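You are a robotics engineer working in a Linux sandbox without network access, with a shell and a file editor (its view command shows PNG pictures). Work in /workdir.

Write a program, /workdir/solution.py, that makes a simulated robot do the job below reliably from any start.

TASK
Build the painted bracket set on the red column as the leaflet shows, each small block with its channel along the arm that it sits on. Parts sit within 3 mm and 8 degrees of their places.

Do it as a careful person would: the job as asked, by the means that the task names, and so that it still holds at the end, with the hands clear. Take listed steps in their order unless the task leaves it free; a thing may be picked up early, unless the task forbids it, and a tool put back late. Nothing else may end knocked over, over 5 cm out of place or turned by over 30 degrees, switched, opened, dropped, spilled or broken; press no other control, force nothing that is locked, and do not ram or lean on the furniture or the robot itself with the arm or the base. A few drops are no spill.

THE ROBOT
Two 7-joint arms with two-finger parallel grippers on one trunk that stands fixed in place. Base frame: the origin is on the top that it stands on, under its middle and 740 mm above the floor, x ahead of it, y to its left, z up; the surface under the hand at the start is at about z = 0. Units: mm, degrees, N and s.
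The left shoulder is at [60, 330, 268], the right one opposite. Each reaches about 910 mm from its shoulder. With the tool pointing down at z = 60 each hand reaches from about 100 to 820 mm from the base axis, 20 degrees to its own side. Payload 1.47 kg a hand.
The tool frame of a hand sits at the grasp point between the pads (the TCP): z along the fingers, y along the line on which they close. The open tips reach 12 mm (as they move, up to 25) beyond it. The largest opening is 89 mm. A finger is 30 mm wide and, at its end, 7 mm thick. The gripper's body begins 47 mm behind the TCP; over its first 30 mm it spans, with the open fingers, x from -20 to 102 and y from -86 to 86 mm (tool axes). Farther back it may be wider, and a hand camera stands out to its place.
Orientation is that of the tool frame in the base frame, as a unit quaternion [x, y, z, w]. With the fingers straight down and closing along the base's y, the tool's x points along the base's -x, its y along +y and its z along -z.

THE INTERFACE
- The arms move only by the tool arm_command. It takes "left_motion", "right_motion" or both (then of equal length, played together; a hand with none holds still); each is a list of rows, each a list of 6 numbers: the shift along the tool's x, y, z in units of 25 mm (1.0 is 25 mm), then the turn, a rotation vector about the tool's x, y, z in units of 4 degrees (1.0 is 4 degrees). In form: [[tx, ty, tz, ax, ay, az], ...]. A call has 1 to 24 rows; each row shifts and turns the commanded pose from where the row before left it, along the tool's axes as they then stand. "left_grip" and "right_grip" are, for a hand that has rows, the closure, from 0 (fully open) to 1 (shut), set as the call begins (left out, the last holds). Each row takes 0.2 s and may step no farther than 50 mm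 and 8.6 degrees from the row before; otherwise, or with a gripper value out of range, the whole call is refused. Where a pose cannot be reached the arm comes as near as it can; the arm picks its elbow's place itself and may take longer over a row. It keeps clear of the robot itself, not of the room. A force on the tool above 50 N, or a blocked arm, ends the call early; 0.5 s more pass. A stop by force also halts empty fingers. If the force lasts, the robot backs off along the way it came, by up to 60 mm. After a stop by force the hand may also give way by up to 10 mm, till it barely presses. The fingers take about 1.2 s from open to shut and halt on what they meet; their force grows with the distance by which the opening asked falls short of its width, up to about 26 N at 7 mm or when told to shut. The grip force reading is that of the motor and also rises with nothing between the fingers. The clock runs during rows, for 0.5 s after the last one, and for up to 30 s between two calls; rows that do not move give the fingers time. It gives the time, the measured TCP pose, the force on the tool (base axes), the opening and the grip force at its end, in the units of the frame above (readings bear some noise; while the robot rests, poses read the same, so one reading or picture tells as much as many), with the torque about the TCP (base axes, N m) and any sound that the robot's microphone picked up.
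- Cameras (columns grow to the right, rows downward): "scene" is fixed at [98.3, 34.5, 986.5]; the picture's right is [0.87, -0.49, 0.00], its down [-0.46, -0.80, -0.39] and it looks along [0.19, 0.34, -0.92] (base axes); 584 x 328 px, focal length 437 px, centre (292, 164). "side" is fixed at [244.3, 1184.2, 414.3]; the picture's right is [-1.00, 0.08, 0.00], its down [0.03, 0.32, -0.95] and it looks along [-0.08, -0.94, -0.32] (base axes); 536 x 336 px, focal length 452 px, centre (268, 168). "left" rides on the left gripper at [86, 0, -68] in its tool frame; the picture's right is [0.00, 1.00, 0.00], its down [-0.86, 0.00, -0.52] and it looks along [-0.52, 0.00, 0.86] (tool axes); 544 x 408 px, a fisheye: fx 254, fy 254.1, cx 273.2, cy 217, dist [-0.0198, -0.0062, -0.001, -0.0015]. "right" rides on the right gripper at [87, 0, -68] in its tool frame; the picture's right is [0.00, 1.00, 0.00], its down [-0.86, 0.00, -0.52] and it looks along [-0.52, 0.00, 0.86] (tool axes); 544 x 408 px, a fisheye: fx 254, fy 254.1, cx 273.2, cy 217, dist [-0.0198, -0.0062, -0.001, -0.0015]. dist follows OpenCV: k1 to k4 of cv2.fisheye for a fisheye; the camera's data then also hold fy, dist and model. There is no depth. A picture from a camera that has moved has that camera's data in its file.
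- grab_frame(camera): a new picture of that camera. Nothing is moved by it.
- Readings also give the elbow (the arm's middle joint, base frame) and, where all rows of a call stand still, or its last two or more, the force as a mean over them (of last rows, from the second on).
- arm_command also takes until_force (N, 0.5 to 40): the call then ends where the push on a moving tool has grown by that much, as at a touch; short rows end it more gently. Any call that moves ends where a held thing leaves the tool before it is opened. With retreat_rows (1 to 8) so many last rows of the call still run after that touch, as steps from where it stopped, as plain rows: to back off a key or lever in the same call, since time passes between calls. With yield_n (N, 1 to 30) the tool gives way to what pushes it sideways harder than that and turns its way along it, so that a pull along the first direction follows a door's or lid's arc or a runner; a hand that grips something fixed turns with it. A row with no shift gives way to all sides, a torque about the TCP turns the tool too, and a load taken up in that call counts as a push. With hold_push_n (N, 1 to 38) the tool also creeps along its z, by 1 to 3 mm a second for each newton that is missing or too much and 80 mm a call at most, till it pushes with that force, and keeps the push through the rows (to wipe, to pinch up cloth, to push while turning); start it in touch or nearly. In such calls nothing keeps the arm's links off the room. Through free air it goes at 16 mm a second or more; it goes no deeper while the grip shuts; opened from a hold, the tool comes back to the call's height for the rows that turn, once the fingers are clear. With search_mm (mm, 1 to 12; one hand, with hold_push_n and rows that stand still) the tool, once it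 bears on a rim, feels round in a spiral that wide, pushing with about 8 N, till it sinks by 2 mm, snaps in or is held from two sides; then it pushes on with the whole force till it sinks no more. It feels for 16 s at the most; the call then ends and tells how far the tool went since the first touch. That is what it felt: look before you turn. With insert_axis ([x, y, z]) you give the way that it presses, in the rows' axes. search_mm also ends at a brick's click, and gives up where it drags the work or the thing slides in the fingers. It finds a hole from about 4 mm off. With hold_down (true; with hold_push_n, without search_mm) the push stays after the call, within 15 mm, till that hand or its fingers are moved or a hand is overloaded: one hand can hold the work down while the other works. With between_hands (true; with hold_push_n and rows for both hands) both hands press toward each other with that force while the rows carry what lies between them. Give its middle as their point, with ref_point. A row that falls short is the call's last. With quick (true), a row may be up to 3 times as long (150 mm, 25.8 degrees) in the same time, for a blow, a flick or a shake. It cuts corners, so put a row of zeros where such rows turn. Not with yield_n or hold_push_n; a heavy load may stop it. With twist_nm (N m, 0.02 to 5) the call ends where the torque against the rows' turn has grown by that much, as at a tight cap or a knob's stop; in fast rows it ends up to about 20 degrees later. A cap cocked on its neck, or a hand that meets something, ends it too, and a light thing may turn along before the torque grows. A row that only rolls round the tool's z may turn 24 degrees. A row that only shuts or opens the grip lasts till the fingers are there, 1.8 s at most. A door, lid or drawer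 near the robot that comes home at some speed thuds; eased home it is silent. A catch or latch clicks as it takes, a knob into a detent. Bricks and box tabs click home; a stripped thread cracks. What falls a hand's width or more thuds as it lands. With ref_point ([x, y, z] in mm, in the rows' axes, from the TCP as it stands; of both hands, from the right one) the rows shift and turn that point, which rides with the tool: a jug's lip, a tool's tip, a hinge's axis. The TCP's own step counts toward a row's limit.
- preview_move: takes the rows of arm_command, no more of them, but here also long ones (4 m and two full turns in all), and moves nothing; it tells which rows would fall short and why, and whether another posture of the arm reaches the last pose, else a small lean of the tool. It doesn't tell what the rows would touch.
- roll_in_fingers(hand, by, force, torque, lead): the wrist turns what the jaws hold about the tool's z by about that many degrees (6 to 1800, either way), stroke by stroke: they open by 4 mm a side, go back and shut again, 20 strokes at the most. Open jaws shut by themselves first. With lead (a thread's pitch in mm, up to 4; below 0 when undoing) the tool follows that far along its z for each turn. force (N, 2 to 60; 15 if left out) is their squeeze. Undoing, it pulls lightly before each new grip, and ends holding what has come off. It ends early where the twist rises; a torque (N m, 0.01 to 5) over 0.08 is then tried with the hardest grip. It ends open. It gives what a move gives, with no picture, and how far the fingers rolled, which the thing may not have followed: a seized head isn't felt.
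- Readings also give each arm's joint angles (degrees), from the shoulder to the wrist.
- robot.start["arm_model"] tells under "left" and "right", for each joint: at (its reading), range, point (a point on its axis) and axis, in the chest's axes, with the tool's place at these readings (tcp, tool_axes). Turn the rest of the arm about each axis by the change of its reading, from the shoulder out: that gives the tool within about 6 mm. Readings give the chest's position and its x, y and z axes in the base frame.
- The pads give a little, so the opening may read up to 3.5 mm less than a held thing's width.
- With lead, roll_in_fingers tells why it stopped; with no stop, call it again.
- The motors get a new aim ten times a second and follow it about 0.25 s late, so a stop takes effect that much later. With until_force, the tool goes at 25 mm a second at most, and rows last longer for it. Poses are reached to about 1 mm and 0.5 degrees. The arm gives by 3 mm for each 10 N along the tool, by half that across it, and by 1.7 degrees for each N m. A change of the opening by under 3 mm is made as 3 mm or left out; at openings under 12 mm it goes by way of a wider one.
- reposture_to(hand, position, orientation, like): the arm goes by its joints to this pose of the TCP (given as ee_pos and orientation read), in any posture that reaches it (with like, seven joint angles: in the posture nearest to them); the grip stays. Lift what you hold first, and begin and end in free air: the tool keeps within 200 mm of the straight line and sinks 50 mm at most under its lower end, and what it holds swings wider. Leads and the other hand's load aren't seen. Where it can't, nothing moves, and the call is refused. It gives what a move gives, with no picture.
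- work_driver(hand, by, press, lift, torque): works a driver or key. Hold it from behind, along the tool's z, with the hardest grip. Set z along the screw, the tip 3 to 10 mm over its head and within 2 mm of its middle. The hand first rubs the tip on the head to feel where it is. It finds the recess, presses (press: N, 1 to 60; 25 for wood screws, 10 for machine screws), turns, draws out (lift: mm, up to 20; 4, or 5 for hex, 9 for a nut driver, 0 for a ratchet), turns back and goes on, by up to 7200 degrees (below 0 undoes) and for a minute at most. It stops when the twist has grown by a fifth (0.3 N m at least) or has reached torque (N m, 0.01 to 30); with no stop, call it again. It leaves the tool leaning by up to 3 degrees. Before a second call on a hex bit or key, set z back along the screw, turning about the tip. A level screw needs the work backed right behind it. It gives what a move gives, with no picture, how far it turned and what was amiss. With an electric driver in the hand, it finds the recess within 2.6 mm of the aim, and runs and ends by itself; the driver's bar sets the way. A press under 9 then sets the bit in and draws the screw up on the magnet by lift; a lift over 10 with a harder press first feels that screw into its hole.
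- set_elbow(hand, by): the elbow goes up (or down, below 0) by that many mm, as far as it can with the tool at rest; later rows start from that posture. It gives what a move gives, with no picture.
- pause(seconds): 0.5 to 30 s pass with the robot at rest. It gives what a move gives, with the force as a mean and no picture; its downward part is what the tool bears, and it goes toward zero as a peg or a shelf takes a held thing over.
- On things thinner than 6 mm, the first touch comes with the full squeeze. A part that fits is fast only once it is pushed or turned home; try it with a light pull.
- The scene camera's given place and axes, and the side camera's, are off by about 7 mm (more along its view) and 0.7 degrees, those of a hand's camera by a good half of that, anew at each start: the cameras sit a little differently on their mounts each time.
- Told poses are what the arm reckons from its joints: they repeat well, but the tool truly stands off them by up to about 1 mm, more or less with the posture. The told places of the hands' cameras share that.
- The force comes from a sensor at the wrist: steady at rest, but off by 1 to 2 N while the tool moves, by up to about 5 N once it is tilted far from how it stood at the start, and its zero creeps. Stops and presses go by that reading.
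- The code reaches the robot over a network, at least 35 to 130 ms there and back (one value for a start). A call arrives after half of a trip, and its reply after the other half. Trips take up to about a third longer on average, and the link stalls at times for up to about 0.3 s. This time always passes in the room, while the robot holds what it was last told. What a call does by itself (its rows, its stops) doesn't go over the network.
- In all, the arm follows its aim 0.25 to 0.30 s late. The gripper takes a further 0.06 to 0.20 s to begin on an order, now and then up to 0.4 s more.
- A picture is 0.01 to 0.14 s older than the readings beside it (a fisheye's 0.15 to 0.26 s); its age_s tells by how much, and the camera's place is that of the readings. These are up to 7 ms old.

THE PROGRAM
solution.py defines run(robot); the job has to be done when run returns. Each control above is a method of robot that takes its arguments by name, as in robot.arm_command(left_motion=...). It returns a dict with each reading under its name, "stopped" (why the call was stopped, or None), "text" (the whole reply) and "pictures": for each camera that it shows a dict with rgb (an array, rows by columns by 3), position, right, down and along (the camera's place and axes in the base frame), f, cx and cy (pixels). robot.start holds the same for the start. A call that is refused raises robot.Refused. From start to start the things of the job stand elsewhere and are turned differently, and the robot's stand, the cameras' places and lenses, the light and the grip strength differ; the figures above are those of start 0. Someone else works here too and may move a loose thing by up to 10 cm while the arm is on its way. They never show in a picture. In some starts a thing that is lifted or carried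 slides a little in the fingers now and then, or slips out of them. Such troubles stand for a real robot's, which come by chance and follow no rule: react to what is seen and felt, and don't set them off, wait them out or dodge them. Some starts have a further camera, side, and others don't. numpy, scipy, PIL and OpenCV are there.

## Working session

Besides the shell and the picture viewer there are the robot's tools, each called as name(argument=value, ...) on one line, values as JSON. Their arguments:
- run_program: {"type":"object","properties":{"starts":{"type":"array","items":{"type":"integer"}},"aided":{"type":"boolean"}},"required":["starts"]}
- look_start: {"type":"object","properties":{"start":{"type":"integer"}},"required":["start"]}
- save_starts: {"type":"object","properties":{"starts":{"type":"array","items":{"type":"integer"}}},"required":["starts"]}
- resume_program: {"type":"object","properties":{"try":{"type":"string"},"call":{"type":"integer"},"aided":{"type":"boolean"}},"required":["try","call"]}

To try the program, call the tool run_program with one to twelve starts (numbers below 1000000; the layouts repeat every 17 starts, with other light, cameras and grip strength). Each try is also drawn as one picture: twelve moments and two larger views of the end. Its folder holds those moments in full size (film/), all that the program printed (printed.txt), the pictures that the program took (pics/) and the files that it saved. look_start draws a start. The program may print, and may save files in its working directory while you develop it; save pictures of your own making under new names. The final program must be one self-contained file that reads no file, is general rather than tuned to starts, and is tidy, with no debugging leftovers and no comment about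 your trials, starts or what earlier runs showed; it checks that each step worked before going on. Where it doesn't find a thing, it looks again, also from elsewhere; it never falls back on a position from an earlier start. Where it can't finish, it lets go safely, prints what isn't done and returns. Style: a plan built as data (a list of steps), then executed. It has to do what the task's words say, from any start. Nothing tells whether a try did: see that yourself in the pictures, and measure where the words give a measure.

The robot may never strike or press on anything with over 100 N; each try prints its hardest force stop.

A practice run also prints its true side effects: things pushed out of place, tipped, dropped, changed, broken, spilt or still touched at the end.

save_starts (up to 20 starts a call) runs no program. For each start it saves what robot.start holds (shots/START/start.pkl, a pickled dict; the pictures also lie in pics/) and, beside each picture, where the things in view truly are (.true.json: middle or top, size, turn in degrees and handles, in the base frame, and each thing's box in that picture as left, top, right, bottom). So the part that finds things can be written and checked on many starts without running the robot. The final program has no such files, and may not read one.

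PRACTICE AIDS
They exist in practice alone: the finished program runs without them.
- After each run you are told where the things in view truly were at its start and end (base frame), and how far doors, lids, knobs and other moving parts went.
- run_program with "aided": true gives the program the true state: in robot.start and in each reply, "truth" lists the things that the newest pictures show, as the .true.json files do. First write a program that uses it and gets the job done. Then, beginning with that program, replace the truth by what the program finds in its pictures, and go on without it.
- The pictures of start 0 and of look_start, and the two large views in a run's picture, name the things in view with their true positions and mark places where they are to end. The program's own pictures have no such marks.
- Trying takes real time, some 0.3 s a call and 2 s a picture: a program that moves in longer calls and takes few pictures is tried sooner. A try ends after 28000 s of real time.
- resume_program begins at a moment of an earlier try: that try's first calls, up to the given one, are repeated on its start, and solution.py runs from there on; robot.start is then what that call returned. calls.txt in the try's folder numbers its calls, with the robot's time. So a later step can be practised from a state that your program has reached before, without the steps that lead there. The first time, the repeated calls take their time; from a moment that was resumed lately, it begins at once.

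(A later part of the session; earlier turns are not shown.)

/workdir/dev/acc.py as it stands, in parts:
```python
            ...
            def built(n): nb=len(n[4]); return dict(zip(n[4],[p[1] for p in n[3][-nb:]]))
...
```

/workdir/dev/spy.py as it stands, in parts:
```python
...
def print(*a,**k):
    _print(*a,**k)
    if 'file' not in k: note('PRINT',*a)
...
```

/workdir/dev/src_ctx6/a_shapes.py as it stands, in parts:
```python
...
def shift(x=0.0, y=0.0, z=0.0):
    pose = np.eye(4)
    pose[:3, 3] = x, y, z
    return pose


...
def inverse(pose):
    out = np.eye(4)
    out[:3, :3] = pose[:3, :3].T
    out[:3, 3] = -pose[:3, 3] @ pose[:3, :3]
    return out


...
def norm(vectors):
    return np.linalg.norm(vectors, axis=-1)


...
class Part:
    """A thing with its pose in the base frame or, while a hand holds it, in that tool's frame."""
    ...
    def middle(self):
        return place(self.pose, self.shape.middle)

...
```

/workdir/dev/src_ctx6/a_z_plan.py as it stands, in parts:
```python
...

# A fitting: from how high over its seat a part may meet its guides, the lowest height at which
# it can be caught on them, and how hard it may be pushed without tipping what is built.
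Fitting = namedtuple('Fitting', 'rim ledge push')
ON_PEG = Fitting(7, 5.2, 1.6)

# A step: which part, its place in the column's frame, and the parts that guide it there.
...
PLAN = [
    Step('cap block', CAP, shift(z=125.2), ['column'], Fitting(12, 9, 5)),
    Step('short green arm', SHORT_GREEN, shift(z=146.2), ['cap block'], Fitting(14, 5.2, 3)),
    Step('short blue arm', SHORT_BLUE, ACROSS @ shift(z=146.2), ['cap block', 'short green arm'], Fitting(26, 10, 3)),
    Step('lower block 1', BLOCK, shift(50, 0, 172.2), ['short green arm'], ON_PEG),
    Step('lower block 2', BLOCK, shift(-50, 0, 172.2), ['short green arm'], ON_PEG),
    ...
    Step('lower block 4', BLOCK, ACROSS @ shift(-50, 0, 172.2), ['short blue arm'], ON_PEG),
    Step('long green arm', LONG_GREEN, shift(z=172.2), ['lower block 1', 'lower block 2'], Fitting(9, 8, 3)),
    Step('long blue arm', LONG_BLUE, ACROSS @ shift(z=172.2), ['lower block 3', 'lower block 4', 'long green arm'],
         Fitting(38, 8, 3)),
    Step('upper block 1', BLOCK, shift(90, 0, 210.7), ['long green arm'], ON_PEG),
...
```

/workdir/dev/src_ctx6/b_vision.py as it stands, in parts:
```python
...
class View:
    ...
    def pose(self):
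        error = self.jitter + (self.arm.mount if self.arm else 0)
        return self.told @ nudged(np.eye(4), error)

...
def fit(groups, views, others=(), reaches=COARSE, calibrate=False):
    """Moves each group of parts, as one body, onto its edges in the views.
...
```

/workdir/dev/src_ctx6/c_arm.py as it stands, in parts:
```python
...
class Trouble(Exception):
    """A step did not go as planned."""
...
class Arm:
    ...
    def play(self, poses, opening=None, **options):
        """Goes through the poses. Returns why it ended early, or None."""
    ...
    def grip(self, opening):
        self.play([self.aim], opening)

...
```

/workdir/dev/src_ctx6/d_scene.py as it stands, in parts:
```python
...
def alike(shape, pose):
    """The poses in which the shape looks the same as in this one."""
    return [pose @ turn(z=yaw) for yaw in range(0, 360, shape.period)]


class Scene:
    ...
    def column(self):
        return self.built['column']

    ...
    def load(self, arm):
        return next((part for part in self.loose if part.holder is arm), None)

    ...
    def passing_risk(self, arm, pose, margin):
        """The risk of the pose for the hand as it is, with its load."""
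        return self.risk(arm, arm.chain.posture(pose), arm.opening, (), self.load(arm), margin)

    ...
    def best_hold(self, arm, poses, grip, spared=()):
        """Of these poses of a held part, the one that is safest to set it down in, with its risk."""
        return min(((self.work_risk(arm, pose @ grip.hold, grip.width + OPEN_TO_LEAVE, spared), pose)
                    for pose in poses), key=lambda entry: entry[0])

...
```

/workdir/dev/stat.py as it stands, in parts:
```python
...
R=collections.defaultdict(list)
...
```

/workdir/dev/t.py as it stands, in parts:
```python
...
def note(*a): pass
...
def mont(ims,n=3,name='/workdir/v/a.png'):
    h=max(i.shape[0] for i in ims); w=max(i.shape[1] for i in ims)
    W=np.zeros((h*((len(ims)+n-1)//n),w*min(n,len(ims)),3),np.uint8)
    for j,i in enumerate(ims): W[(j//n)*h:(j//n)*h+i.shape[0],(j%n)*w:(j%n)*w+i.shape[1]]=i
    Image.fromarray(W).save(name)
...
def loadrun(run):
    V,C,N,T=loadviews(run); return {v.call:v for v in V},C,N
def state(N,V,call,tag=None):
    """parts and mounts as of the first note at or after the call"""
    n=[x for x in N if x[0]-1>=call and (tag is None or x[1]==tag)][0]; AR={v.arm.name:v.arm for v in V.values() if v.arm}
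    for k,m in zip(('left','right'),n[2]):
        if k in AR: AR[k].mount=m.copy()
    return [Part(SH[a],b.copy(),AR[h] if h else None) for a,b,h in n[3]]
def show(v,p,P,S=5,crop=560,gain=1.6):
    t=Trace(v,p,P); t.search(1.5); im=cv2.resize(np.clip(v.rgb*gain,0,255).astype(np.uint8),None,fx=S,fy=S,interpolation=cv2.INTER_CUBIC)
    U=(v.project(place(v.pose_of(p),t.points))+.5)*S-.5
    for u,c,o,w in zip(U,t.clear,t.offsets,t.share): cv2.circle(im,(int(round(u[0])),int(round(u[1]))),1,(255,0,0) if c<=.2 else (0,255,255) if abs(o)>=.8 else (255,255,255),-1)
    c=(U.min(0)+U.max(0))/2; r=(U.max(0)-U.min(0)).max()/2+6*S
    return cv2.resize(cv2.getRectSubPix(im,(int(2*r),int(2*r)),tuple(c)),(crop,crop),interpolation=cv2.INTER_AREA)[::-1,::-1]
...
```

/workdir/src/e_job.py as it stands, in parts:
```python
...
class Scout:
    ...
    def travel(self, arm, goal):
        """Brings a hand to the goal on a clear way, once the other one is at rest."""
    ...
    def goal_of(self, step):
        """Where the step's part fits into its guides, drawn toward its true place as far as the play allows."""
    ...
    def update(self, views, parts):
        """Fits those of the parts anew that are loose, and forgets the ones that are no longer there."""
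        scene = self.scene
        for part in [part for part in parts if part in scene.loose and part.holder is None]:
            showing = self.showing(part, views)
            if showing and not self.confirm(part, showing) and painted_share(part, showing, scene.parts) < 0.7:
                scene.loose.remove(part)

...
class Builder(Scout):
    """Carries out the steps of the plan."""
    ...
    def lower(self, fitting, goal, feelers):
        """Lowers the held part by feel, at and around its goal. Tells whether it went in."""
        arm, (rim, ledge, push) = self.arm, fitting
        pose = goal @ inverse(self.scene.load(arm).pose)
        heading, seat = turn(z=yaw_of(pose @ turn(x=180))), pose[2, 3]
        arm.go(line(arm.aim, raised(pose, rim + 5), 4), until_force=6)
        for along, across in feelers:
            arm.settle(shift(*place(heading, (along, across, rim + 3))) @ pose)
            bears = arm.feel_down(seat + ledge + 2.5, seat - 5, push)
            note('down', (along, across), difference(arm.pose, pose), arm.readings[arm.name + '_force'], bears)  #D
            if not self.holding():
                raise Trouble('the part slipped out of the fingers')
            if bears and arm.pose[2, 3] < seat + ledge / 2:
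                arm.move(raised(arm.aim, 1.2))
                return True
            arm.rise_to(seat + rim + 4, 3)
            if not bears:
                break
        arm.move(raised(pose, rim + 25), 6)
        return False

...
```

```bash
cd /workdir && cat >> dev/stat.py <<'EOF'
print()
for k,v in R.items():
    fin=sorted(c['downs'][-1] for c in v if c['downs']); bad=sorted(d for c in v for d in c['downs'][:-1])
    print(k,'accepted',fin[:3],fin[-8:],'| refused',bad[:10])
EOF
python3 dev/stat.py 024 025 | tail -7; grep -h -A1 " hold " runs/02[45]*/notes.txt | grep -v "^--" | paste - - | sed 's/  */ /g; s/\[ /[/g' | python3 -c "
import sys,re
for l in sys.stdin:
    a,b=l.split('\t'); 
    if 'true held' not in b: continue
    h=[float(x) for x in re.findall(r'-?\d+\.?\d*',a.split('hold')[1])]; t=[float(x) for x in re.findall(r'-?\d+\.?\d*',b.split('held')[1])]
    if abs(h[2])>1.3 or 'SLID' in a or abs(t[0])>1.1 or abs(t[2])>1.3: print(a.strip(),'|',b.split('held')[1].strip())
"
```

```text
cap block accepted [-0.5, 0.0, 0.1] [0.5, 0.5, 0.5, 0.5, 0.6, 0.7, 0.8, 0.9] | refused []
short green arm accepted [-0.7, -0.4, -0.4] [0.7, 0.7, 0.8, 0.8, 0.8, 1.1, 1.4, 1.8] | refused [3.5, 3.5, 3.6, 7.1, 16.5]
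short blue arm accepted [-0.4, -0.3, -0.2] [0.5, 0.5, 0.6, 0.7, 0.7, 0.8, 0.9, 2.4] | refused [14.3]
lower block accepted [-2.4, -1.7, -1.5] [0.8, 0.8, 0.8, 0.8, 0.9, 0.9, 1.0, 1.1] | refused [4.3, 4.4, 4.4, 4.4, 4.6, 4.7, 4.7, 5.0, 5.1, 5.2]
long green arm accepted [-0.9, 0.2, 0.2] [0.9, 0.9, 1.1, 1.2, 1.3, 1.7, 1.8, 1.8] | refused []
long blue arm accepted [-0.7, -0.5, -0.4] [0.5, 0.7, 0.8, 1.1, 1.2, 3.0, 3.7, 33.0] | refused [6.2, 6.7, 7.0, 7.4, 7.4, 8.0, 13.2, 13.7, 17.2, 22.2]
upper block accepted [-3.4, -2.4, -2.1] [0.1, 0.2, 0.2, 0.3, 0.7, 1.7, 2.4, 2.5] | refused [3.1, 3.2, 3.6, 3.6, 3.6, 3.8, 3.8, 3.9, 4.6, 4.8]
[260 t346] hold 0.82 0.82 steady [-1.12 0.24 0.02 0.07 0. 0.02] | [1.27 -0.11 1.43] tilt 2 mine 0.30
[516 t669] hold 0.53 0.76 SLID [-1.13 0.09 -1.87 0. -4.92 0.01] | [0.59 -0.22 -0.77] tilt 5 mine 5.16
[561 t720] hold 0.35 0.91 SLID [0.04 -0.05 2.8 0.03 -0.37 0.02] | [-0.5 -0.26 0.04] tilt 0 mine 0.56
[656 t834] hold 0.84 0.84 steady [0.02 0.15 0.04 0.08 -0.01 -0.09] | [-0.92 0.13 1.33] tilt 0 mine 0.10
[310 t405] hold 0.91 0.91 steady [-1.62 0.32 -0.03 -0.07 -0. 0.05] | [1.8 -0.87 0.49] tilt 0 mine 0.03
[255 t364] hold 0.42 0.82 SLID [0.14 -0.71 3.46 -0.09 -0.02 0.02] | [0.17 -0.43 -0.03] tilt 0 mine 0.07
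[306 t431] hold 0.57 0.93 SLID [-1.43 1.19 2.1 0.14 -3.31 0.01] | [-0.28 -1.01 -0.31] tilt 3 mine 3.32
[604 t801] hold 0.85 0.85 steady [-1.15 0.54 0.01 0.1 -0. -0.29] | [0.89 -0.89 1.49] tilt 2 mine 0.11
[499 t678] hold 0.47 0.76 SLID [-0.96 -0.18 -1.98 0. 4.54 -0.02] | [0.78 0.49 -0. ] tilt 5 mine 4.59
[645 t857] hold 0.33 0.51 SLID [-0.14 -0.54 3.64 -0.04 -0.55 0.05] | [0.78 0.61 0.74] tilt 0 mine 0.53
[758 t1021] hold 0.53 0.82 SLID [-2.83 0.1 0.32 0.03 -1.71 -0.29] | [1.59 -0.08 4.09] tilt 2 mine 1.36
[966 t1305] hold 0.49 0.71 SLID [0.05 0.32 -1.19 0.06 2.97 -0.02] | [0.16 -0.01 -0.53] tilt 4 mine 3.04
[1031 t1389] hold 0.77 0.77 steady [-0.3 0.85 0.03 0.04 0.03 -0.06] | [1.67 -1.06 0.75] tilt 0 mine 0.11
[1137 t1518] hold 0.69 0.69 steady [-1.57 -0.2 0.01 -0.05 0. 0.21] | [0.54 0.27 -0.68] tilt 3 mine 0.20
[160 t230] hold 0.78 0.78 steady [-0.33 0.39 -0.14 0.12 0.06 0.04] | [1.76 -1.24 0.75] tilt 0 mine 0.31
[209 t299] hold 0.73 0.73 steady [-0.07 0.4 -0.05 -0.01 -0.05 0.2 ] | [1.63 -0.58 0.24] tilt 1 mine 0.21
[358 t489] hold 0.74 0.74 steady [-0.61 0.13 -0.01 -0.02 -0. -0.17] | [1.22 0.13 -0.84] tilt 0 mine 0.11
[202 t272] hold 0.60 0.81 SLID [-0.52 0.52 2.8 0.07 -0.49 -0.03] | [0.17 -0.52 -0.74] tilt 0 mine 0.50
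[457 t589] hold 0.90 0.90 steady [-0.14 0.29 0.03 -0.02 0.06 0.08] | [1.47 0.01 -0.17] tilt 0 mine 0.08
[702 t888] hold 0.71 0.71 steady [-0.33 -0.46 0.03 -0.07 0.02 -0.07] | [1.46 -0.07 -0.24] tilt 0 mine 0.36
[476 t660] hold 0.84 0.84 steady [-1.49 0.22 0.03 -0.09 0.06 -0.07] | [1.72 0.3 -0.34] tilt 2 mine 0.04
[189 t284] hold 0.23 0.79 SLID [-5.41 0.56 0.98 0.07 0.32 -0.01] | [-0.48 -0.41 0.22] tilt 0 mine 0.22
[334 t467] hold 0.31 0.75 SLID [-1.35 0.08 -1.7 -0.01 -4.66 0.03] | [0.36 -0.14 -0.22] tilt 4 mine 4.41
[878 t1201] hold 0.87 0.87 steady [-0.52 -0.16 -0.03 0.03 -0.05 0.08] | [1.72 -0.19 -0.46] tilt 0 mine 0.29
[206 t293] hold 0.77 0.77 steady [0.32 0.16 0.09 -0.02 0.01 0.04] | [-1.16 -0.42 0.04] tilt 0 mine 0.18
[454 t593] hold 0.60 0.85 SLID [-3.09 -0.08 1.01 0.01 -2.17 0.02] | [1.01 0.44 -1.65] tilt 0 mine 2.18
[668 t893] hold 0.37 0.71 SLID [1.18 0.27 4.87 0.06 4.56 -0.02] | [0.85 -0.35 -1.52] tilt 5 mine 4.58
[732 t978] hold 0.47 0.79 SLID [-0.41 -0.15 -1.33 -0.01 -5.46 0.06] | [1.17 -1.07 -0.41] tilt 4 mine 5.56
[831 t1099] hold 0.67 0.91 SLID [-3. 0.25 3.43 0.04 -0.69 -0.07] | [1.28 0.02 -0.74] tilt 0 mine 0.69
[153 t218] hold 0.54 0.83 SLID [0.51 0.06 1.4 -0.08 -0.18 0.12] | [0.26 -0.38 0.61] tilt 0 mine 0.11
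[208 t296] hold 0.83 0.83 steady [-1.64 0.97 -0.04 0.09 -0.02 -0.09] | [-0.21 -1.22 -0.43] tilt 0 mine 0.11
[414 t553] hold 0.77 0.77 steady [-0.85 0.42 0.01 0.02 -0. -0.06] | [1.48 -1.07 0.35] tilt 0 mine 0.23
[472 t629] hold 0.96 0.96 steady [-0.45 0.18 0.05 -0.02 0.01 -0.11] | [1.11 -0.2 0.56] tilt 0 mine 0.06
[689 t901] hold 0.84 0.84 steady [-0.9 -0.71 -0. -0.14 0.02 0.04] | [1.14 1.01 -0.09] tilt 0 mine 0.23
[734 t955] hold 0.73 0.73 steady [-1.72 0.18 0.04 0.05 0.04 0.04] | [1.68 -0.49 -0.11] tilt 0 mine 0.27
[187 t268] hold 0.75 0.75 steady [1.27 -0.22 0.11 0.03 -0. 0.1 ] | [-0.59 0.29 1.35] tilt 0 mine 0.08
[577 t786] hold 0.60 0.78 SLID [-1.99 0.11 2.29 0.02 -2.39 -0.03] | [1.73 0.35 -0.76] tilt 0 mine 2.37
[632 t856] hold 0.81 0.81 steady [-0.11 0.08 0.02 0.02 0.02 -0.1 ] | [1.9 -0.01 -0.55] tilt 2 mine 0.05
[805 t1084] hold 0.29 0.80 SLID [-0.15 -0.15 3.17 -0.03 -0.05 -0.01] | [-0.1 -0.21 0.4 ] tilt 0 mine 0.17
[1046 t1403] hold 0.88 0.88 steady [0.22 0.41 0.07 0.05 0.01 -0.07] | [-0.22 -0.3 1.36] tilt 0 mine 0.20
[225 t354] hold 0.55 0.73 SLID [-0.51 0.31 2.62 0.01 -0.5 0. ] | [-0.2 -0.65 0.29] tilt 0 mine 0.56
[322 t474] hold 0.68 0.87 SLID [-0.84 0.21 0.4 0.01 2.12 0.04] | [0.72 -0.19 -0.6 ] tilt 3 mine 2.13
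[367 t528] hold 0.75 0.75 steady [-1.15 0.19 0.01 -0.07 0.01 -0.17] | [1.25 -0.07 -0.52] tilt 4 mine 0.07
[615 t848] hold 0.72 0.89 SLID [0.11 0.67 -1.26 0.03 2.47 0.05] | [-0.29 -0.09 0.75] tilt 3 mine 2.58
[754 t1024] hold 0.80 0.80 steady [-2.47 0.28 0.01 -0.02 0.06 0.01] | [1.44 -0.05 -0.39] tilt 2 mine 0.02
[322 t452] hold 0.38 0.78 SLID [-2.71 -0.82 0.65 -0.06 -1.22 0.04] | [1.24 1.13 -0.37] tilt 0 mine 0.93
[574 t782] hold 0.44 0.77 SLID [2.27 0.03 1.54 0.01 0.68 0.16] | [-1.86 -0.47 -1.24] tilt 0 mine 0.66
[857 t1180] hold 0.36 0.82 SLID [7.11 -0.55 -1.5 -0. 8.16 -0.04] | [0.53 0.71 0.2 ] tilt 7 mine 8.03
[197 t283] hold 0.69 0.69 steady [0.19 -0.14 0.01 0. 0.04 -0.02] | [-1.26 -0.69 0.36] tilt 0 mine 0.03
[311 t432] hold 0.49 0.87 SLID [-1.78 0.99 4.9 0.11 -6.71 0.01] | [-0.68 -1.48 0.68] tilt 7 mine 6.79
[362 t498] hold 0.70 0.70 steady [-1.79 0.12 -0. 0.09 0. -0.18] | [1.85 -0.56 0.19] tilt 0 mine 0.19
[316 t416] hold 0.88 0.88 steady [-1.28 0.05 -0.01 -0.03 -0.01 -0.08] | [1.49 -0.13 -0.87] tilt 0 mine 0.09
[406 t523] hold 0.79 0.79 steady [0.58 0.54 0.05 0.02 0.02 0.11] | [-1.11 -0.82 1.2 ] tilt 0 mine 0.16
[416 t576] hold 0.80 0.80 steady [-0.12 -0.11 -0.02 -0.08 -0.02 0.05] | [1.13 0.19 0.39] tilt 0 mine 0.16
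[448 t567] hold 0.60 0.60 steady [-0.8 0.51 -0. 0.06 0.02 -0.07] | [1.11 -0.52 -0.39] tilt 0 mine 0.14
[546 t684] hold 0.57 0.84 SLID [-3.47 0.1 -3.17 -0.03 -2.46 0.21] | [1.46 0.56 2.19] tilt 0 mine 2.26
[743 t927] hold 0.94 0.94 steady [-1.37 -0.42 0.02 0.1 0.07 -0.07] | [0.08 0.71 -0.52] tilt 0 mine 0.35
[358 t463] hold 0.86 0.86 steady [-0.45 0.2 -0. -0.02 -0.01 -0.11] | [1.18 -0.87 0.63] tilt 0 mine 0.19
[153 t225] hold 0.73 0.73 steady [0.64 0.01 0. 0.11 0.03 -0.11] | [-0.01 0.12 1.38] tilt 0 mine 0.36
[266 t402] hold 0.85 0.85 steady [-0.96 0.03 0.01 -0.09 -0.01 -0.3 ] | [1.17 0.95 0.15] tilt 1 mine 0.11
[435 t561] hold 0.79 0.79 steady [-1.25 0.35 0. -0. 0.01 0.03] | [1.67 -0.01 -0.4 ] tilt 1 mine 0.18
[515 t692] hold 0.86 0.86 steady [0.67 0.3 0. 0.03 0. -0.08] | [-1.43 0.23 -0.39] tilt 0 mine 0.15
[711 t946] hold 0.73 0.73 steady [0.03 0.48 0.01 0.14 0.02 -0.12] | [-1.18 -0.28 0.8 ] tilt 0 mine 0.29
```

```bash
cd /workdir && cat dev/t.py | head -70; grep -n "hold 0.91 0.91 steady \[-1.62\|hold 0.73 0.73 steady \[-1.72\|hold 0.70 0.70 steady \[-1.79\|hold 0.88 0.88 steady \[-1.28\|hold 0.79 0.79 steady \[-1.25\|hold 0.84 0.84 steady \[-1.49" runs/02[45]*/notes.txt | cut -c1-120
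```

```text
import glob, pickle, numpy as np
np.set_printoptions(precision=2,suppress=True,linewidth=170)
for _f in sorted(glob.glob('/workdir/src/*.py')): exec(compile(open(_f).read(),_f,'exec'))
from PIL import Image
def note(*a): pass
class FakeArm:
    def __init__(s,name): s.name=name; s.mount=np.zeros(6)
def rdpose(rd,h):
    T=np.eye(4); T[:3,:3]=Rotation.from_quat(rd[h+'_orientation']).as_matrix(); T[:3,3]=rd[h+'_ee_pos']; return T
def mkview(pic,rd,arm):
    arm.pose=rdpose(rd,arm.name); arm.opening=rd[arm.name+'_grip_width']; return View(pic,arm)
def draw(v,parts,S=4,crop=None,gain=1.6):
    im=cv2.resize(np.clip(v.rgb*gain,0,255).astype(np.uint8),None,fx=S,fy=S,interpolation=cv2.INTER_CUBIC); U=[]
    for p in parts:
        t=Trace(v,p,parts); u=(v.project(place(v.pose_of(p),t.points))+.5)*S-.5; U.append(u)
        for a in u: cv2.circle(im,(int(round(a[0])),int(round(a[1]))),1 if S>2 else 0,(255,0,255),-1)
    if crop:
        U=np.vstack(U); c=(U.min(0)+U.max(0))/2; r=(U.max(0)-U.min(0)).max()/2+25
        im=cv2.resize(cv2.getRectSubPix(im,(int(2*r),int(2*r)),tuple(c)),(crop,crop),interpolation=cv2.INTER_AREA)
    return im[::-1,::-1] if v.arm else im
def mont(ims,n=3,name='/workdir/v/a.png'):
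    h=max(i.shape[0] for i in ims); w=max(i.shape[1] for i in ims)
    W=np.zeros((h*((len(ims)+n-1)//n),w*min(n,len(ims)),3),np.uint8)
    for j,i in enumerate(ims): W[(j//n)*h:(j//n)*h+i.shape[0],(j%n)*w:(j%n)*w+i.shape[1]]=i
    Image.fromarray(W).save(name)
BYNAME={'column plinth':COLUMN,'large cap block':CAP,'small block':BLOCK,'short green arm':SHORT_GREEN,'short blue arm':SHORT_BLUE,'long green arm':LONG_GREEN,'long blue arm':LONG_BLUE}
def truthparts(T): return [Part(BYNAME[t['name']],shift(*t['centre'][:2],0)@turn(z=t['yaw'])) for t in T if t['name'] in BYNAME]
def loadviews(run):
    C,N=pickle.load(open(f'/workdir/runs/{run}/log.pkl','rb')); rd={}; AR={n:FakeArm(n) for n in ('left','right')}; V=[]; T={}
    for i,(n,k,r) in enumerate(C):
        rd.update(r)
        for t in r.get('truth',[]) or []: T[(t['name'],tuple(np.round(np.array(t['centre'])/8)))]=t
        if n=='grab_frame':
            c=k['camera']; v=mkview(r['pictures'][c],rd,AR[c]) if c in AR else View(r['pictures'][c]); v.call=i; v.rd=dict(rd); V.append(v)
    return V,C,N,list(T.values())
SURV=[f'013_start{s}' for s in (17,18,19,20,21,22,24,26,28,31,32,33)]
SH={s.name:s for s in BYNAME.values()}
def loadrun(run):
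    V,C,N,T=loadviews(run); return {v.call:v for v in V},C,N
def state(N,V,call,tag=None):
    """parts and mounts as of the first note at or after the call"""
    n=[x for x in N if x[0]-1>=call and (tag is None or x[1]==tag)][0]; AR={v.arm.name:v.arm for v in V.values() if v.arm}
    for k,m in zip(('left','right'),n[2]):
        if k in AR: AR[k].mount=m.copy()
    return [Part(SH[a],b.copy(),AR[h] if h else None) for a,b,h in n[3]]
def show(v,p,P,S=5,crop=560,gain=1.6):
    t=Trace(v,p,P); t.search(1.5); im=cv2.resize(np.clip(v.rgb*gain,0,255).astype(np.uint8),None,fx=S,fy=S,interpolation=cv2.INTER_CUBIC)
    U=(v.project(place(v.pose_of(p),t.points))+.5)*S-.5
    for u,c,o,w in zip(U,t.clear,t.offsets,t.share): cv2.circle(im,(int(round(u[0])),int(round(u[1]))),1,(255,0,0) if c<=.2 else (0,255,255) if abs(o)>=.8 else (255,255,255),-1)
    c=(U.min(0)+U.max(0))/2; r=(U.max(0)-U.min(0)).max()/2+6*S
    return cv2.resize(cv2.getRectSubPix(im,(int(2*r),int(2*r)),tuple(c)),(crop,crop),interpolation=cv2.INTER_AREA)[::-1,::-1]
def rescene(run,call):
    """a Scout with the state of a logged run at that call"""
    V,C,N=loadrun(run); rd={}
    for n,k,r in C[:call+1]: rd.update(r)
    class R: start=rd
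    B=Builder(R); S=B.scene; AR={a.name:a for a in B.arms}
    def fill(n):
        P=[Part(SH[a],b.copy(),AR[h] if h else None) for a,b,h in n[3]]; k=len(n[4])
        S.loose=P[:-k]; S.built=dict(zip(n[4],P[-k:]))
        for a,m in zip(B.arms,n[2]): a.mount=m.copy()
    for v in V.values(): v.arm=AR[v.arm.name] if v.arm else None
    n0=[n for n in N if n[1]=='prepare'][0]; fill(n0); S.map_room([v for c,v in V.items() if c<=n0[0]])
    fill([x for x in N if x[0]-1>=call][0])
    return B,S,V,C,N
runs/024_start69/notes.txt:76:[310 t405] hold 0.91 0.91 steady [-1.62  0.32 -0.03 -0.07 -0.    0.05]
runs/024_start74/notes.txt:108:[476 t660] hold 0.84 0.84 steady [-1.49  0.22  0.03 -0.09  0.06 -0.07]
runs/024_start78/notes.txt:156:[734 t955] hold 0.73 0.73 steady [-1.72  0.18  0.04  0.05  0.04  0.04]
runs/025_start82/notes.txt:76:[362 t498] hold 0.70 0.70 steady [-1.79  0.12 -0.    0.09  0.   -0.18]
runs/025_start83/notes.txt:74:[316 t416] hold 0.88 0.88 steady [-1.28  0.05 -0.01 -0.03 -0.01 -0.08]
runs/025_start92/notes.txt:103:[435 t561] hold 0.79 0.79 steady [-1.25  0.35  0.   -0.    0.01  0.03]
```

```bash
cd /workdir && cat > /tmp/h1.py <<'EOF'
exec(open('/workdir/dev/t.py').read())
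ims=[]
for run,call in [('024_start69',310),('024_start78',734),('025_start82',362),('025_start83',316)]:
    V,C,N=loadrun(run); P=state(N,V,call,'hold'); held=[p for p in P if p.holder][0]
    vs=[V[c] for c in sorted(V) if c<=call][-2:]
    q=Part(held.shape,held.pose.copy(),held.holder); fit([([q],(2,.7,.1,.3,.1,.4))],vs,[p for p in P if p is not held])
    O=[p for p in P if p is not held]
    ims+= [show(vs[-1],held,P,6,400),show(vs[-1],q,O+[q],6,400)]
    r=[]
    for dx in np.arange(-3,2.1,.5):
        t=Part(held.shape,shift(dx,q.pose[1,3]-held.pose[1,3])@held.pose,held.holder); r.append(fit([([t],(.001,.7,.001,.3,.001,.4))],vs,O,(1.5,1.5))[0])
    print(run,np.array(r))
mont(ims,4)
EOF
OMP_NUM_THREADS=1 python3 /tmp/h1.py
```

```text
024_start69 [0.31 0.5  0.78 0.89 0.7  0.54 0.24 0.23 0.44 0.44 0.29]
024_start78 [0.37 0.36 0.69 0.78 0.71 0.34 0.31 0.26 0.39 0.36 0.29]
025_start82 [0.34 0.58 0.68 0.66 0.51 0.37 0.3  0.41 0.45 0.45 0.34]
025_start83 [0.5  0.63 0.7  0.93 0.8  0.49 0.44 0.57 0.57 0.39 0.3 ]
```

View /workdir/v/a.png

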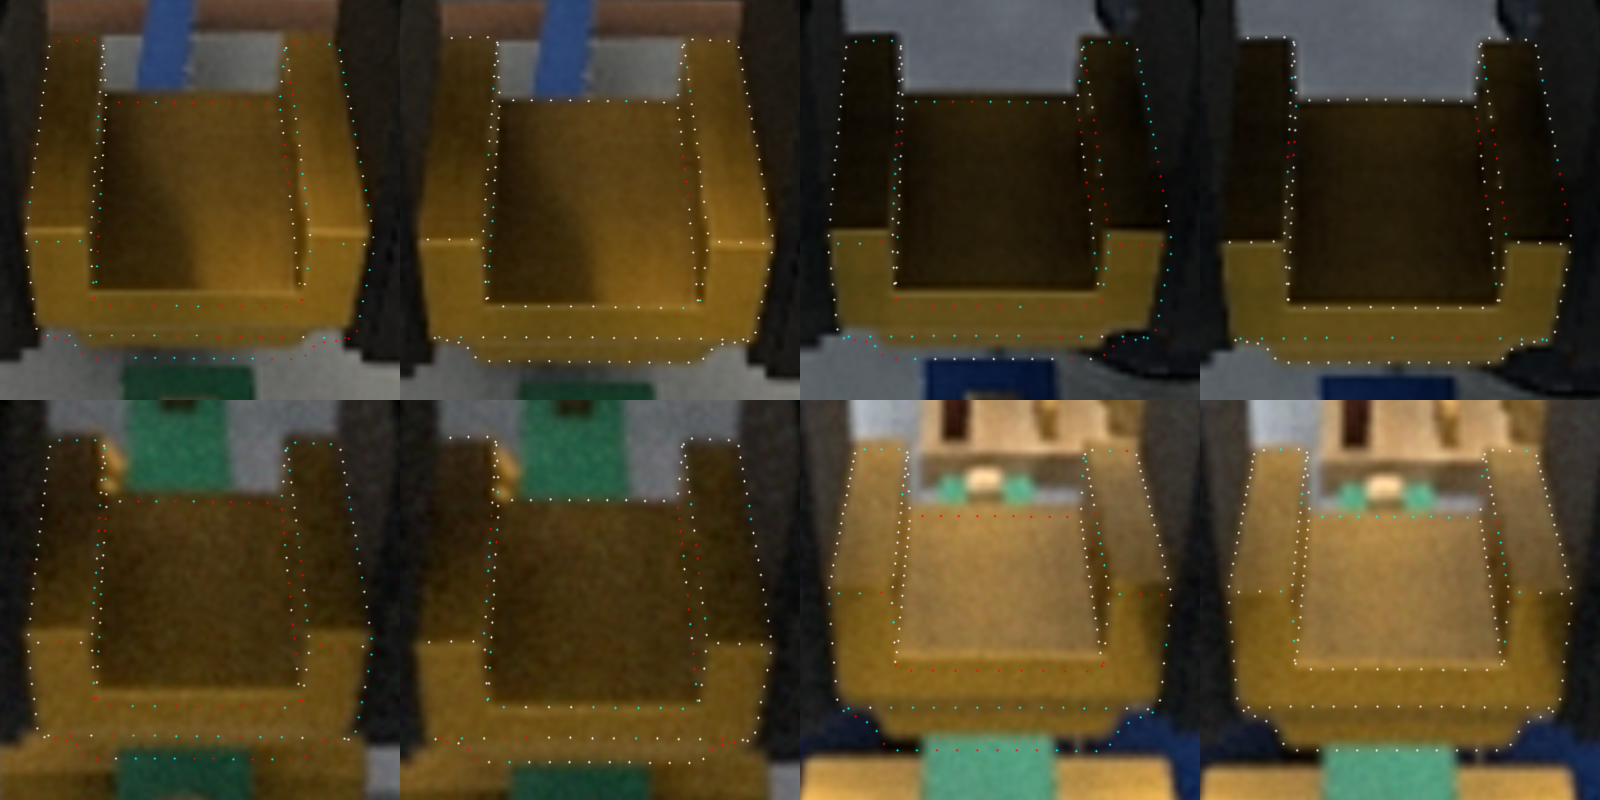

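```bash
cd /workdir && cat > /tmp/h2.py <<'EOF'
import re,glob,numpy as np
np.set_printoptions(precision=2,suppress=True,linewidth=170)
rows=[]
num=lambda t:[float(x) for x in re.findall(r'-?\d+\.?\d*(?:e-?\d+)?',t)]
for d in sorted(glob.glob('/workdir/runs/02[45]*')):
    cur=None
    for l in open(d+'/notes.txt'):
        t=l.split('] ',1)[1] if '] ' in l else l
        m=re.match(r'===== (\w+) block \d (left|right)',t)
        if m: cur=dict(run=d[-3:],arm=m.group(2),lev=m.group(1),pos=num(t.split('True')[1]) if 'True' in t else None,conf=[],downs=[]); rows.append(cur)
        elif t.startswith('====='): cur=None
        elif cur is not None:
            if t.startswith('confirm small') and 'conf0' not in cur: cur['conf0']=num(t)
            if t.startswith('gripped'): cur['g']=num(t)
            if t.startswith('hold') and 'h' not in cur: cur['h']=num(t); cur['steady']='steady' in t
            if t.startswith('  true held') and 't' not in cur: cur['t']=num(t)
            if t.startswith('down'): cur['downs'].append(num(t)[:5])
R=[r for r in rows if r.get('steady') and r['downs'] and 't' in r and r['t'][3]==0]
A=np.array([[r['h'][2],r['t'][0],r['t'][2],r['pos'][2]+r['conf0'][3],r['downs'][-1][4],len(r['downs'])>1,r['pos'][7]] for r in R])
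print(len(A),'cols: fitx truex truez sightz seat retry tilt'); print(A.mean(0),A.std(0)); print(np.corrcoef(A.T))
for r,a in zip(R,A):
    if abs(a[0])>0.9 or a[5]: print(r['run'],r['arm'],r['lev'],a,r['downs'][-1][:2],r['conf0'][0])
EOF
python3 /tmp/h2.py
```

```text
167 cols: fitx truex truez sightz seat retry tilt
[-0.31  0.32  0.26  0.3  -0.32  0.08  4.12] [0.48 0.6  0.48 0.35 0.77 0.28 9.69]
[[ 1.   -0.55  0.29  0.28  0.17 -0.08  0.07]
 [-0.55  1.   -0.38 -0.37 -0.15  0.03 -0.06]
 [ 0.29 -0.38  1.    0.65  0.27  0.    0.04]
 [ 0.28 -0.37  0.65  1.    0.25 -0.01  0.07]
 [ 0.17 -0.15  0.27  0.25  1.   -0.13  0.14]
 [-0.08  0.03  0.   -0.01 -0.13  1.   -0.02]
 [ 0.07 -0.06  0.04  0.07  0.14 -0.02  1.  ]]
t68 left upper [ 0.02 -0.92  1.33  0.67 -0.37  1.    0.02] [1.2, 0.0] 0.87
t69 left lower [-1.62  1.8   0.49  0.25  0.08  0.   -0.  ] [0.0, 0.0] 0.9
t69 left upper [-1.16  0.68  0.68  0.41 -0.31  0.    0.  ] [0.0, 0.0] 0.89
t69 left upper [-0.31  0.05  0.34  0.22 -0.97  1.   -0.  ] [-1.2, 0.0] 0.89
t69 left upper [-0.16  0.42 -0.07  0.26 -1.52  1.   12.  ] [-1.2, 0.0] 0.92
t71 left lower [-1.25  0.04  0.32  0.14 -0.63  0.   -0.01] [0.0, 0.0] 0.92
t71 left lower [-0.98  0.83  0.09  0.4  -1.25  0.    0.02] [0.0, 0.0] 0.89
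t71 right upper [-0.    0.8   0.97  1.09 -0.97  1.    0.  ] [-1.2, 0.0] 0.87
t73 left lower [-1.28  0.69 -0.45 -0.36 -0.48  0.    0.01] [0.0, 0.0] 0.96
t74 right upper [-1.05  0.98  0.08  0.19 -0.3   0.    0.01] [0.0, 0.0] 0.9
t76 left lower [-0.92  0.94 -0.08 -0.47  0.08  1.   -0.01] [-1.2, 0.0] 0.85
t76 left upper [-1.2   0.55  0.03  0.14  0.34  0.    0.07] [0.0, 0.0] 0.84
t77 left lower [-0.41  0.71  0.42 -0.02 -0.45  1.    0.01] [-1.2, 0.0] 0.95
t77 right upper [-1.    0.44 -0.89  0.4  -2.12  1.   -0.  ] [-1.2, 0.0] 0.94
t78 right lower [-0.85  1.48  0.35  0.2   0.02  1.   12.01] [-1.2, 0.0] 0.96
t78 right upper [-1.72  1.68 -0.11  0.23 -1.45  1.    0.  ] [-1.2, 0.0] 0.94
101 left lower [ -0.94   0.74   0.08   0.25  -0.37   0.   -25.  ] [0.0, 0.0] 0.98
t80 right lower [-0.64  0.32  0.42  0.63  0.83  1.    0.  ] [1.2, 0.0] 0.86
t82 right lower [-1.79  1.85  0.19  0.2  -0.29  0.    0.01] [0.0, 0.0] 0.87
t83 left lower [-1.28  1.49 -0.87  0.28 -0.03  0.   12.02] [0.0, 0.0] 0.93
t83 left lower [ 0.58 -1.11  1.2   0.64  0.83  1.   -0.  ] [0.0, -1.1] 0.92
t83 left upper [-1.27  0.29 -0.02  0.27 -1.56  0.    0.01] [0.0, 0.0] 0.95
t83 left upper [-1.08  0.83 -0.07 -0.01 -0.79  0.   12.01] [0.0, 0.0] 0.95
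t83 left upper [-1.09  0.56 -0.71 -0.11 -0.38  0.   -0.04] [0.0, 0.0] 0.93
t83 left upper [-0.96  0.97  0.46  0.26 -1.67  0.   -0.  ] [0.0, 0.0] 0.92
t84 left upper [-0.15 -0.19 -0.17  0.37 -0.42  1.   25.01] [-1.2, 0.0] 0.95
t85 left upper [-1.18  0.88 -0.41 -0.23 -0.09  0.    0.01] [0.0, 0.0] 0.94
t85 left upper [-1.37  0.08 -0.52 -0.2  -1.63  0.   -0.05] [0.0, 0.0] 0.95
t88 right upper [-0.49  0.84  0.04  0.22 -1.5   1.   -0.01] [-1.2, 0.0] 0.94
t92 left lower [-1.14  1.    0.11  0.06 -0.31  0.    0.02] [0.0, 0.0] 0.92
t92 left upper [-1.06  0.12  0.67  0.2  -1.39  0.    0.01] [0.0, 0.0] 0.91
t96 left upper [-0.16 -0.25 -0.11 -0.29 -1.11  1.    0.07] [-1.2, 0.0] 0.89
```

```bash
cd /workdir && cat dev/exp7.py; cat > /tmp/s1.py <<'EOF'
import pickle,glob,numpy as np,os
np.set_printoptions(precision=0,suppress=True)
for d in sorted(glob.glob('/workdir/runs/0*')):
    if not os.path.exists(d+'/notes.txt') or 'left the tool' not in open(d+'/notes.txt').read(): continue
    if d.split('/')[-1][:3] in ('019','020','021','022','023'): continue
    L=pickle.load(open(d+'/log.pkl','rb')); C=L[0]; col=None; tg=None; rd={}
    for i,(n,k,r) in enumerate(C):
        rd.update(r)
        for t in r.get('truth') or []:
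            if t['name']=='column plinth': col=np.array(t['centre'])
        for h in ('left','right'):
            if k.get(h+'_grip')==1.0: tg=(r.get('clock'),np.array(r[h+'_ee_pos']),r[h+'_grip_width'],i)
        if r.get('stopped') and 'left the tool' in r['stopped']:
            h='left' if '(left hand' in r['stopped'] else 'right'; p=np.array(r[h+'_ee_pos'])
            print(d.split('/')[-1],i,n,'w',tg[2],'dt',round(r['clock']-tg[0],1),'calls',i-tg[3],'from pick',(p-tg[1]),'dist col',round(np.linalg.norm((p-col)[:2])),'z',round(p[2]))
EOF
python3 /tmp/s1.py
```

```text
def run2(robot):
    b=Builder(robot); b.prepare(); S=b.scene
    rng=np.random.default_rng(int(abs(robot.start['left_ee_pos'][0])*10))
    for shape in SHAPES:
        if any(S.load(a) for a in b.arms): break
        try:
            with S.foreseeing(shape) as goal: pass
            c=S.choose([p for p in S.loose if p.shape is shape and p.standing],goal)
            if not c: note('no choice'); continue
            b.take(c); A=b.arm
            r=S.clearing(A,b.grip,goal)
            h=rng.uniform(100,220)
            top=raised(r@b.grip.hold,h)
            b.travel(A,top)
            d=rng.normal(size=2); d*=rng.uniform(2,10)/norm(d); w=rng.normal(size=3); w*=7/norm(w)
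            if shape.colour!='gold': w=A.aim[:3,:3]@np.array([7*rng.choice([-1,1]),0,0])
            A.play([nudged(A.aim,np.r_[d,0,w]*i) for i in (1,2)]); 
            A.play([nudged(A.aim,np.r_[d,0,w]*i) for i in (1,2,3)],89)
            note('#### DROP',shape.name,h,A.pose[:3,3])
        except Trouble as e: print('exp',e)
        for k in range(4):
            try:
                point=b.arm.pose[:3,3]; b.empty_hand(); b.search(point); b.clear_up()
                note('#### STATE',[s.name for s in KIT if b.missing(s)],[p.shape.name for p in S.loose if not p.standing])
                break
            except Trouble as e: print('exp setback',e)
    b.stand_back()
SHAPES=[SHORT_GREEN,BLOCK,LONG_BLUE,BLOCK,CAP]
run=spied(run2)
015_start11 225 arm_command w 56.1 dt 2.4 calls 2 from pick [-0.  0. 45.] dist col 126 z 77
017_start41 721 arm_command w 18.0 dt 3.9 calls 2 from pick [ -1.  -1. 243.] dist col 224 z 335
018_start51 166 reposture_to w 55.9 dt 6.9 calls 6 from pick [  1.  -0. 168.] dist col 217 z 200
018_start56 555 arm_command w 30.0 dt 6.0 calls 5 from pick [ -0.  -0. 248.] dist col 327 z 277
018_start56 1306 reposture_to w 30.0 dt 36.8 calls 33 from pick [333. 493. 344.] dist col 229 z 375
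024_start71 200 arm_command w 18.2 dt 2.3 calls 2 from pick [ 3. -8. 44.] dist col 341 z 90
024_start75 370 arm_command w 30.0 dt 2.4 calls 2 from pick [ 8.  0. 44.] dist col 138 z 75
024_start75 582 reposture_to w 18.1 dt 7.9 calls 4 from pick [ 52.  14. 317.] dist col 245 z 356
024_start78 792 reposture_to w 30.0 dt 11.5 calls 5 from pick [ 98. 336. 283.] dist col 143 z 314
024_start79 222 arm_command w 18.0 dt 2.4 calls 2 from pick [-1. -0. 45.] dist col 264 z 87
024_start79 727 arm_command w 18.0 dt 2.5 calls 2 from pick [-0. -0. 45.] dist col 173 z 84
025_start82 540 arm_command w 18.0 dt 2.8 calls 3 from pick [10. 18. 39.] dist col 196 z 82
```

```bash
cd /workdir && python3 - <<'EOF'
p='src/a_z_plan.py'; s=open(p).read()
s=s.replace('''# A fitting: from how high over its seat a part may meet its guides, the lowest height at which
# it can be caught on them, and how hard it may be pushed without tipping what is built.
Fitting = namedtuple('Fitting', 'rim ledge push')
ON_PEG = Fitting(7, 5.2, 1.6)
''','''# A fitting: from how high over its seat a part may meet its guides, the lowest height at which it can be caught
# on them, the height under which it counts as seated, and how hard it may be pushed without tipping what is built.
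Fitting = namedtuple('Fitting', 'rim ledge slack push')
ON_PEG = Fitting(7, 5.2, 1.7, 1.6)
''')
s=s.replace("Fitting(12, 9, 5)","Fitting(12, 9, 4, 5)").replace("Fitting(14, 5.2, 3)","Fitting(14, 5.2, 2.6, 3)").replace("Fitting(26, 10, 3)","Fitting(26, 10, 5, 3)").replace("Fitting(9, 8, 3)","Fitting(9, 8, 4, 3)").replace("Fitting(38, 8, 3)","Fitting(38, 8, 4, 3)")
open(p,'w').write(s)
p='src/e_job.py'; s=open(p).read()
s=s.replace("arm, (rim, ledge, push) = self.arm, fitting","arm, (rim, ledge, slack, push) = self.arm, fitting").replace("seat + ledge / 2:","seat + slack:")
open(p,'w').write(s)
EOF
cat > dev/exp8.py <<'EOF'

# injected drops over the structure
_line_up=Builder.line_up; DROPS=None; RNG=None
def line_up2(self,step):
    global DROPS,RNG
    if DROPS is None:
        RNG=np.random.default_rng(int(abs(self.arms[0].readings['left_joint angles'][0])*1000+abs(self.scene.column.middle[0])*1000))
        DROPS={PLAN[i].name for i in RNG.choice(np.arange(1,13),3,replace=False)}; note('#### will drop',sorted(DROPS))
    if step.name in DROPS:
        DROPS.discard(step.name); S,A=self.scene,self.arm; part=S.load(A)
        risk,goal=S.best_hold(A,alike(part.shape,self.goal_of(step)),self.grip)
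        for _ in range(20):
            off=np.r_[RNG.normal(size=2)*25,step.fitting.rim+25+RNG.uniform(0,90)]
            pose=shift(*off)@goal@inverse(part.pose)
            if S.passing_risk(A,pose,6)<math.inf: break
        self.travel(A,pose)
        A.play([A.aim]*3,self.grip.width+14); note('#### DROP',step.name,off); print('drop',step.name,off.round())
        raise Trouble('injected drop')
    return _line_up(self,step)
Builder.line_up=line_up2
EOF
dev/build.sh dev/exp8.py
```

```text
1958 solution.py
```

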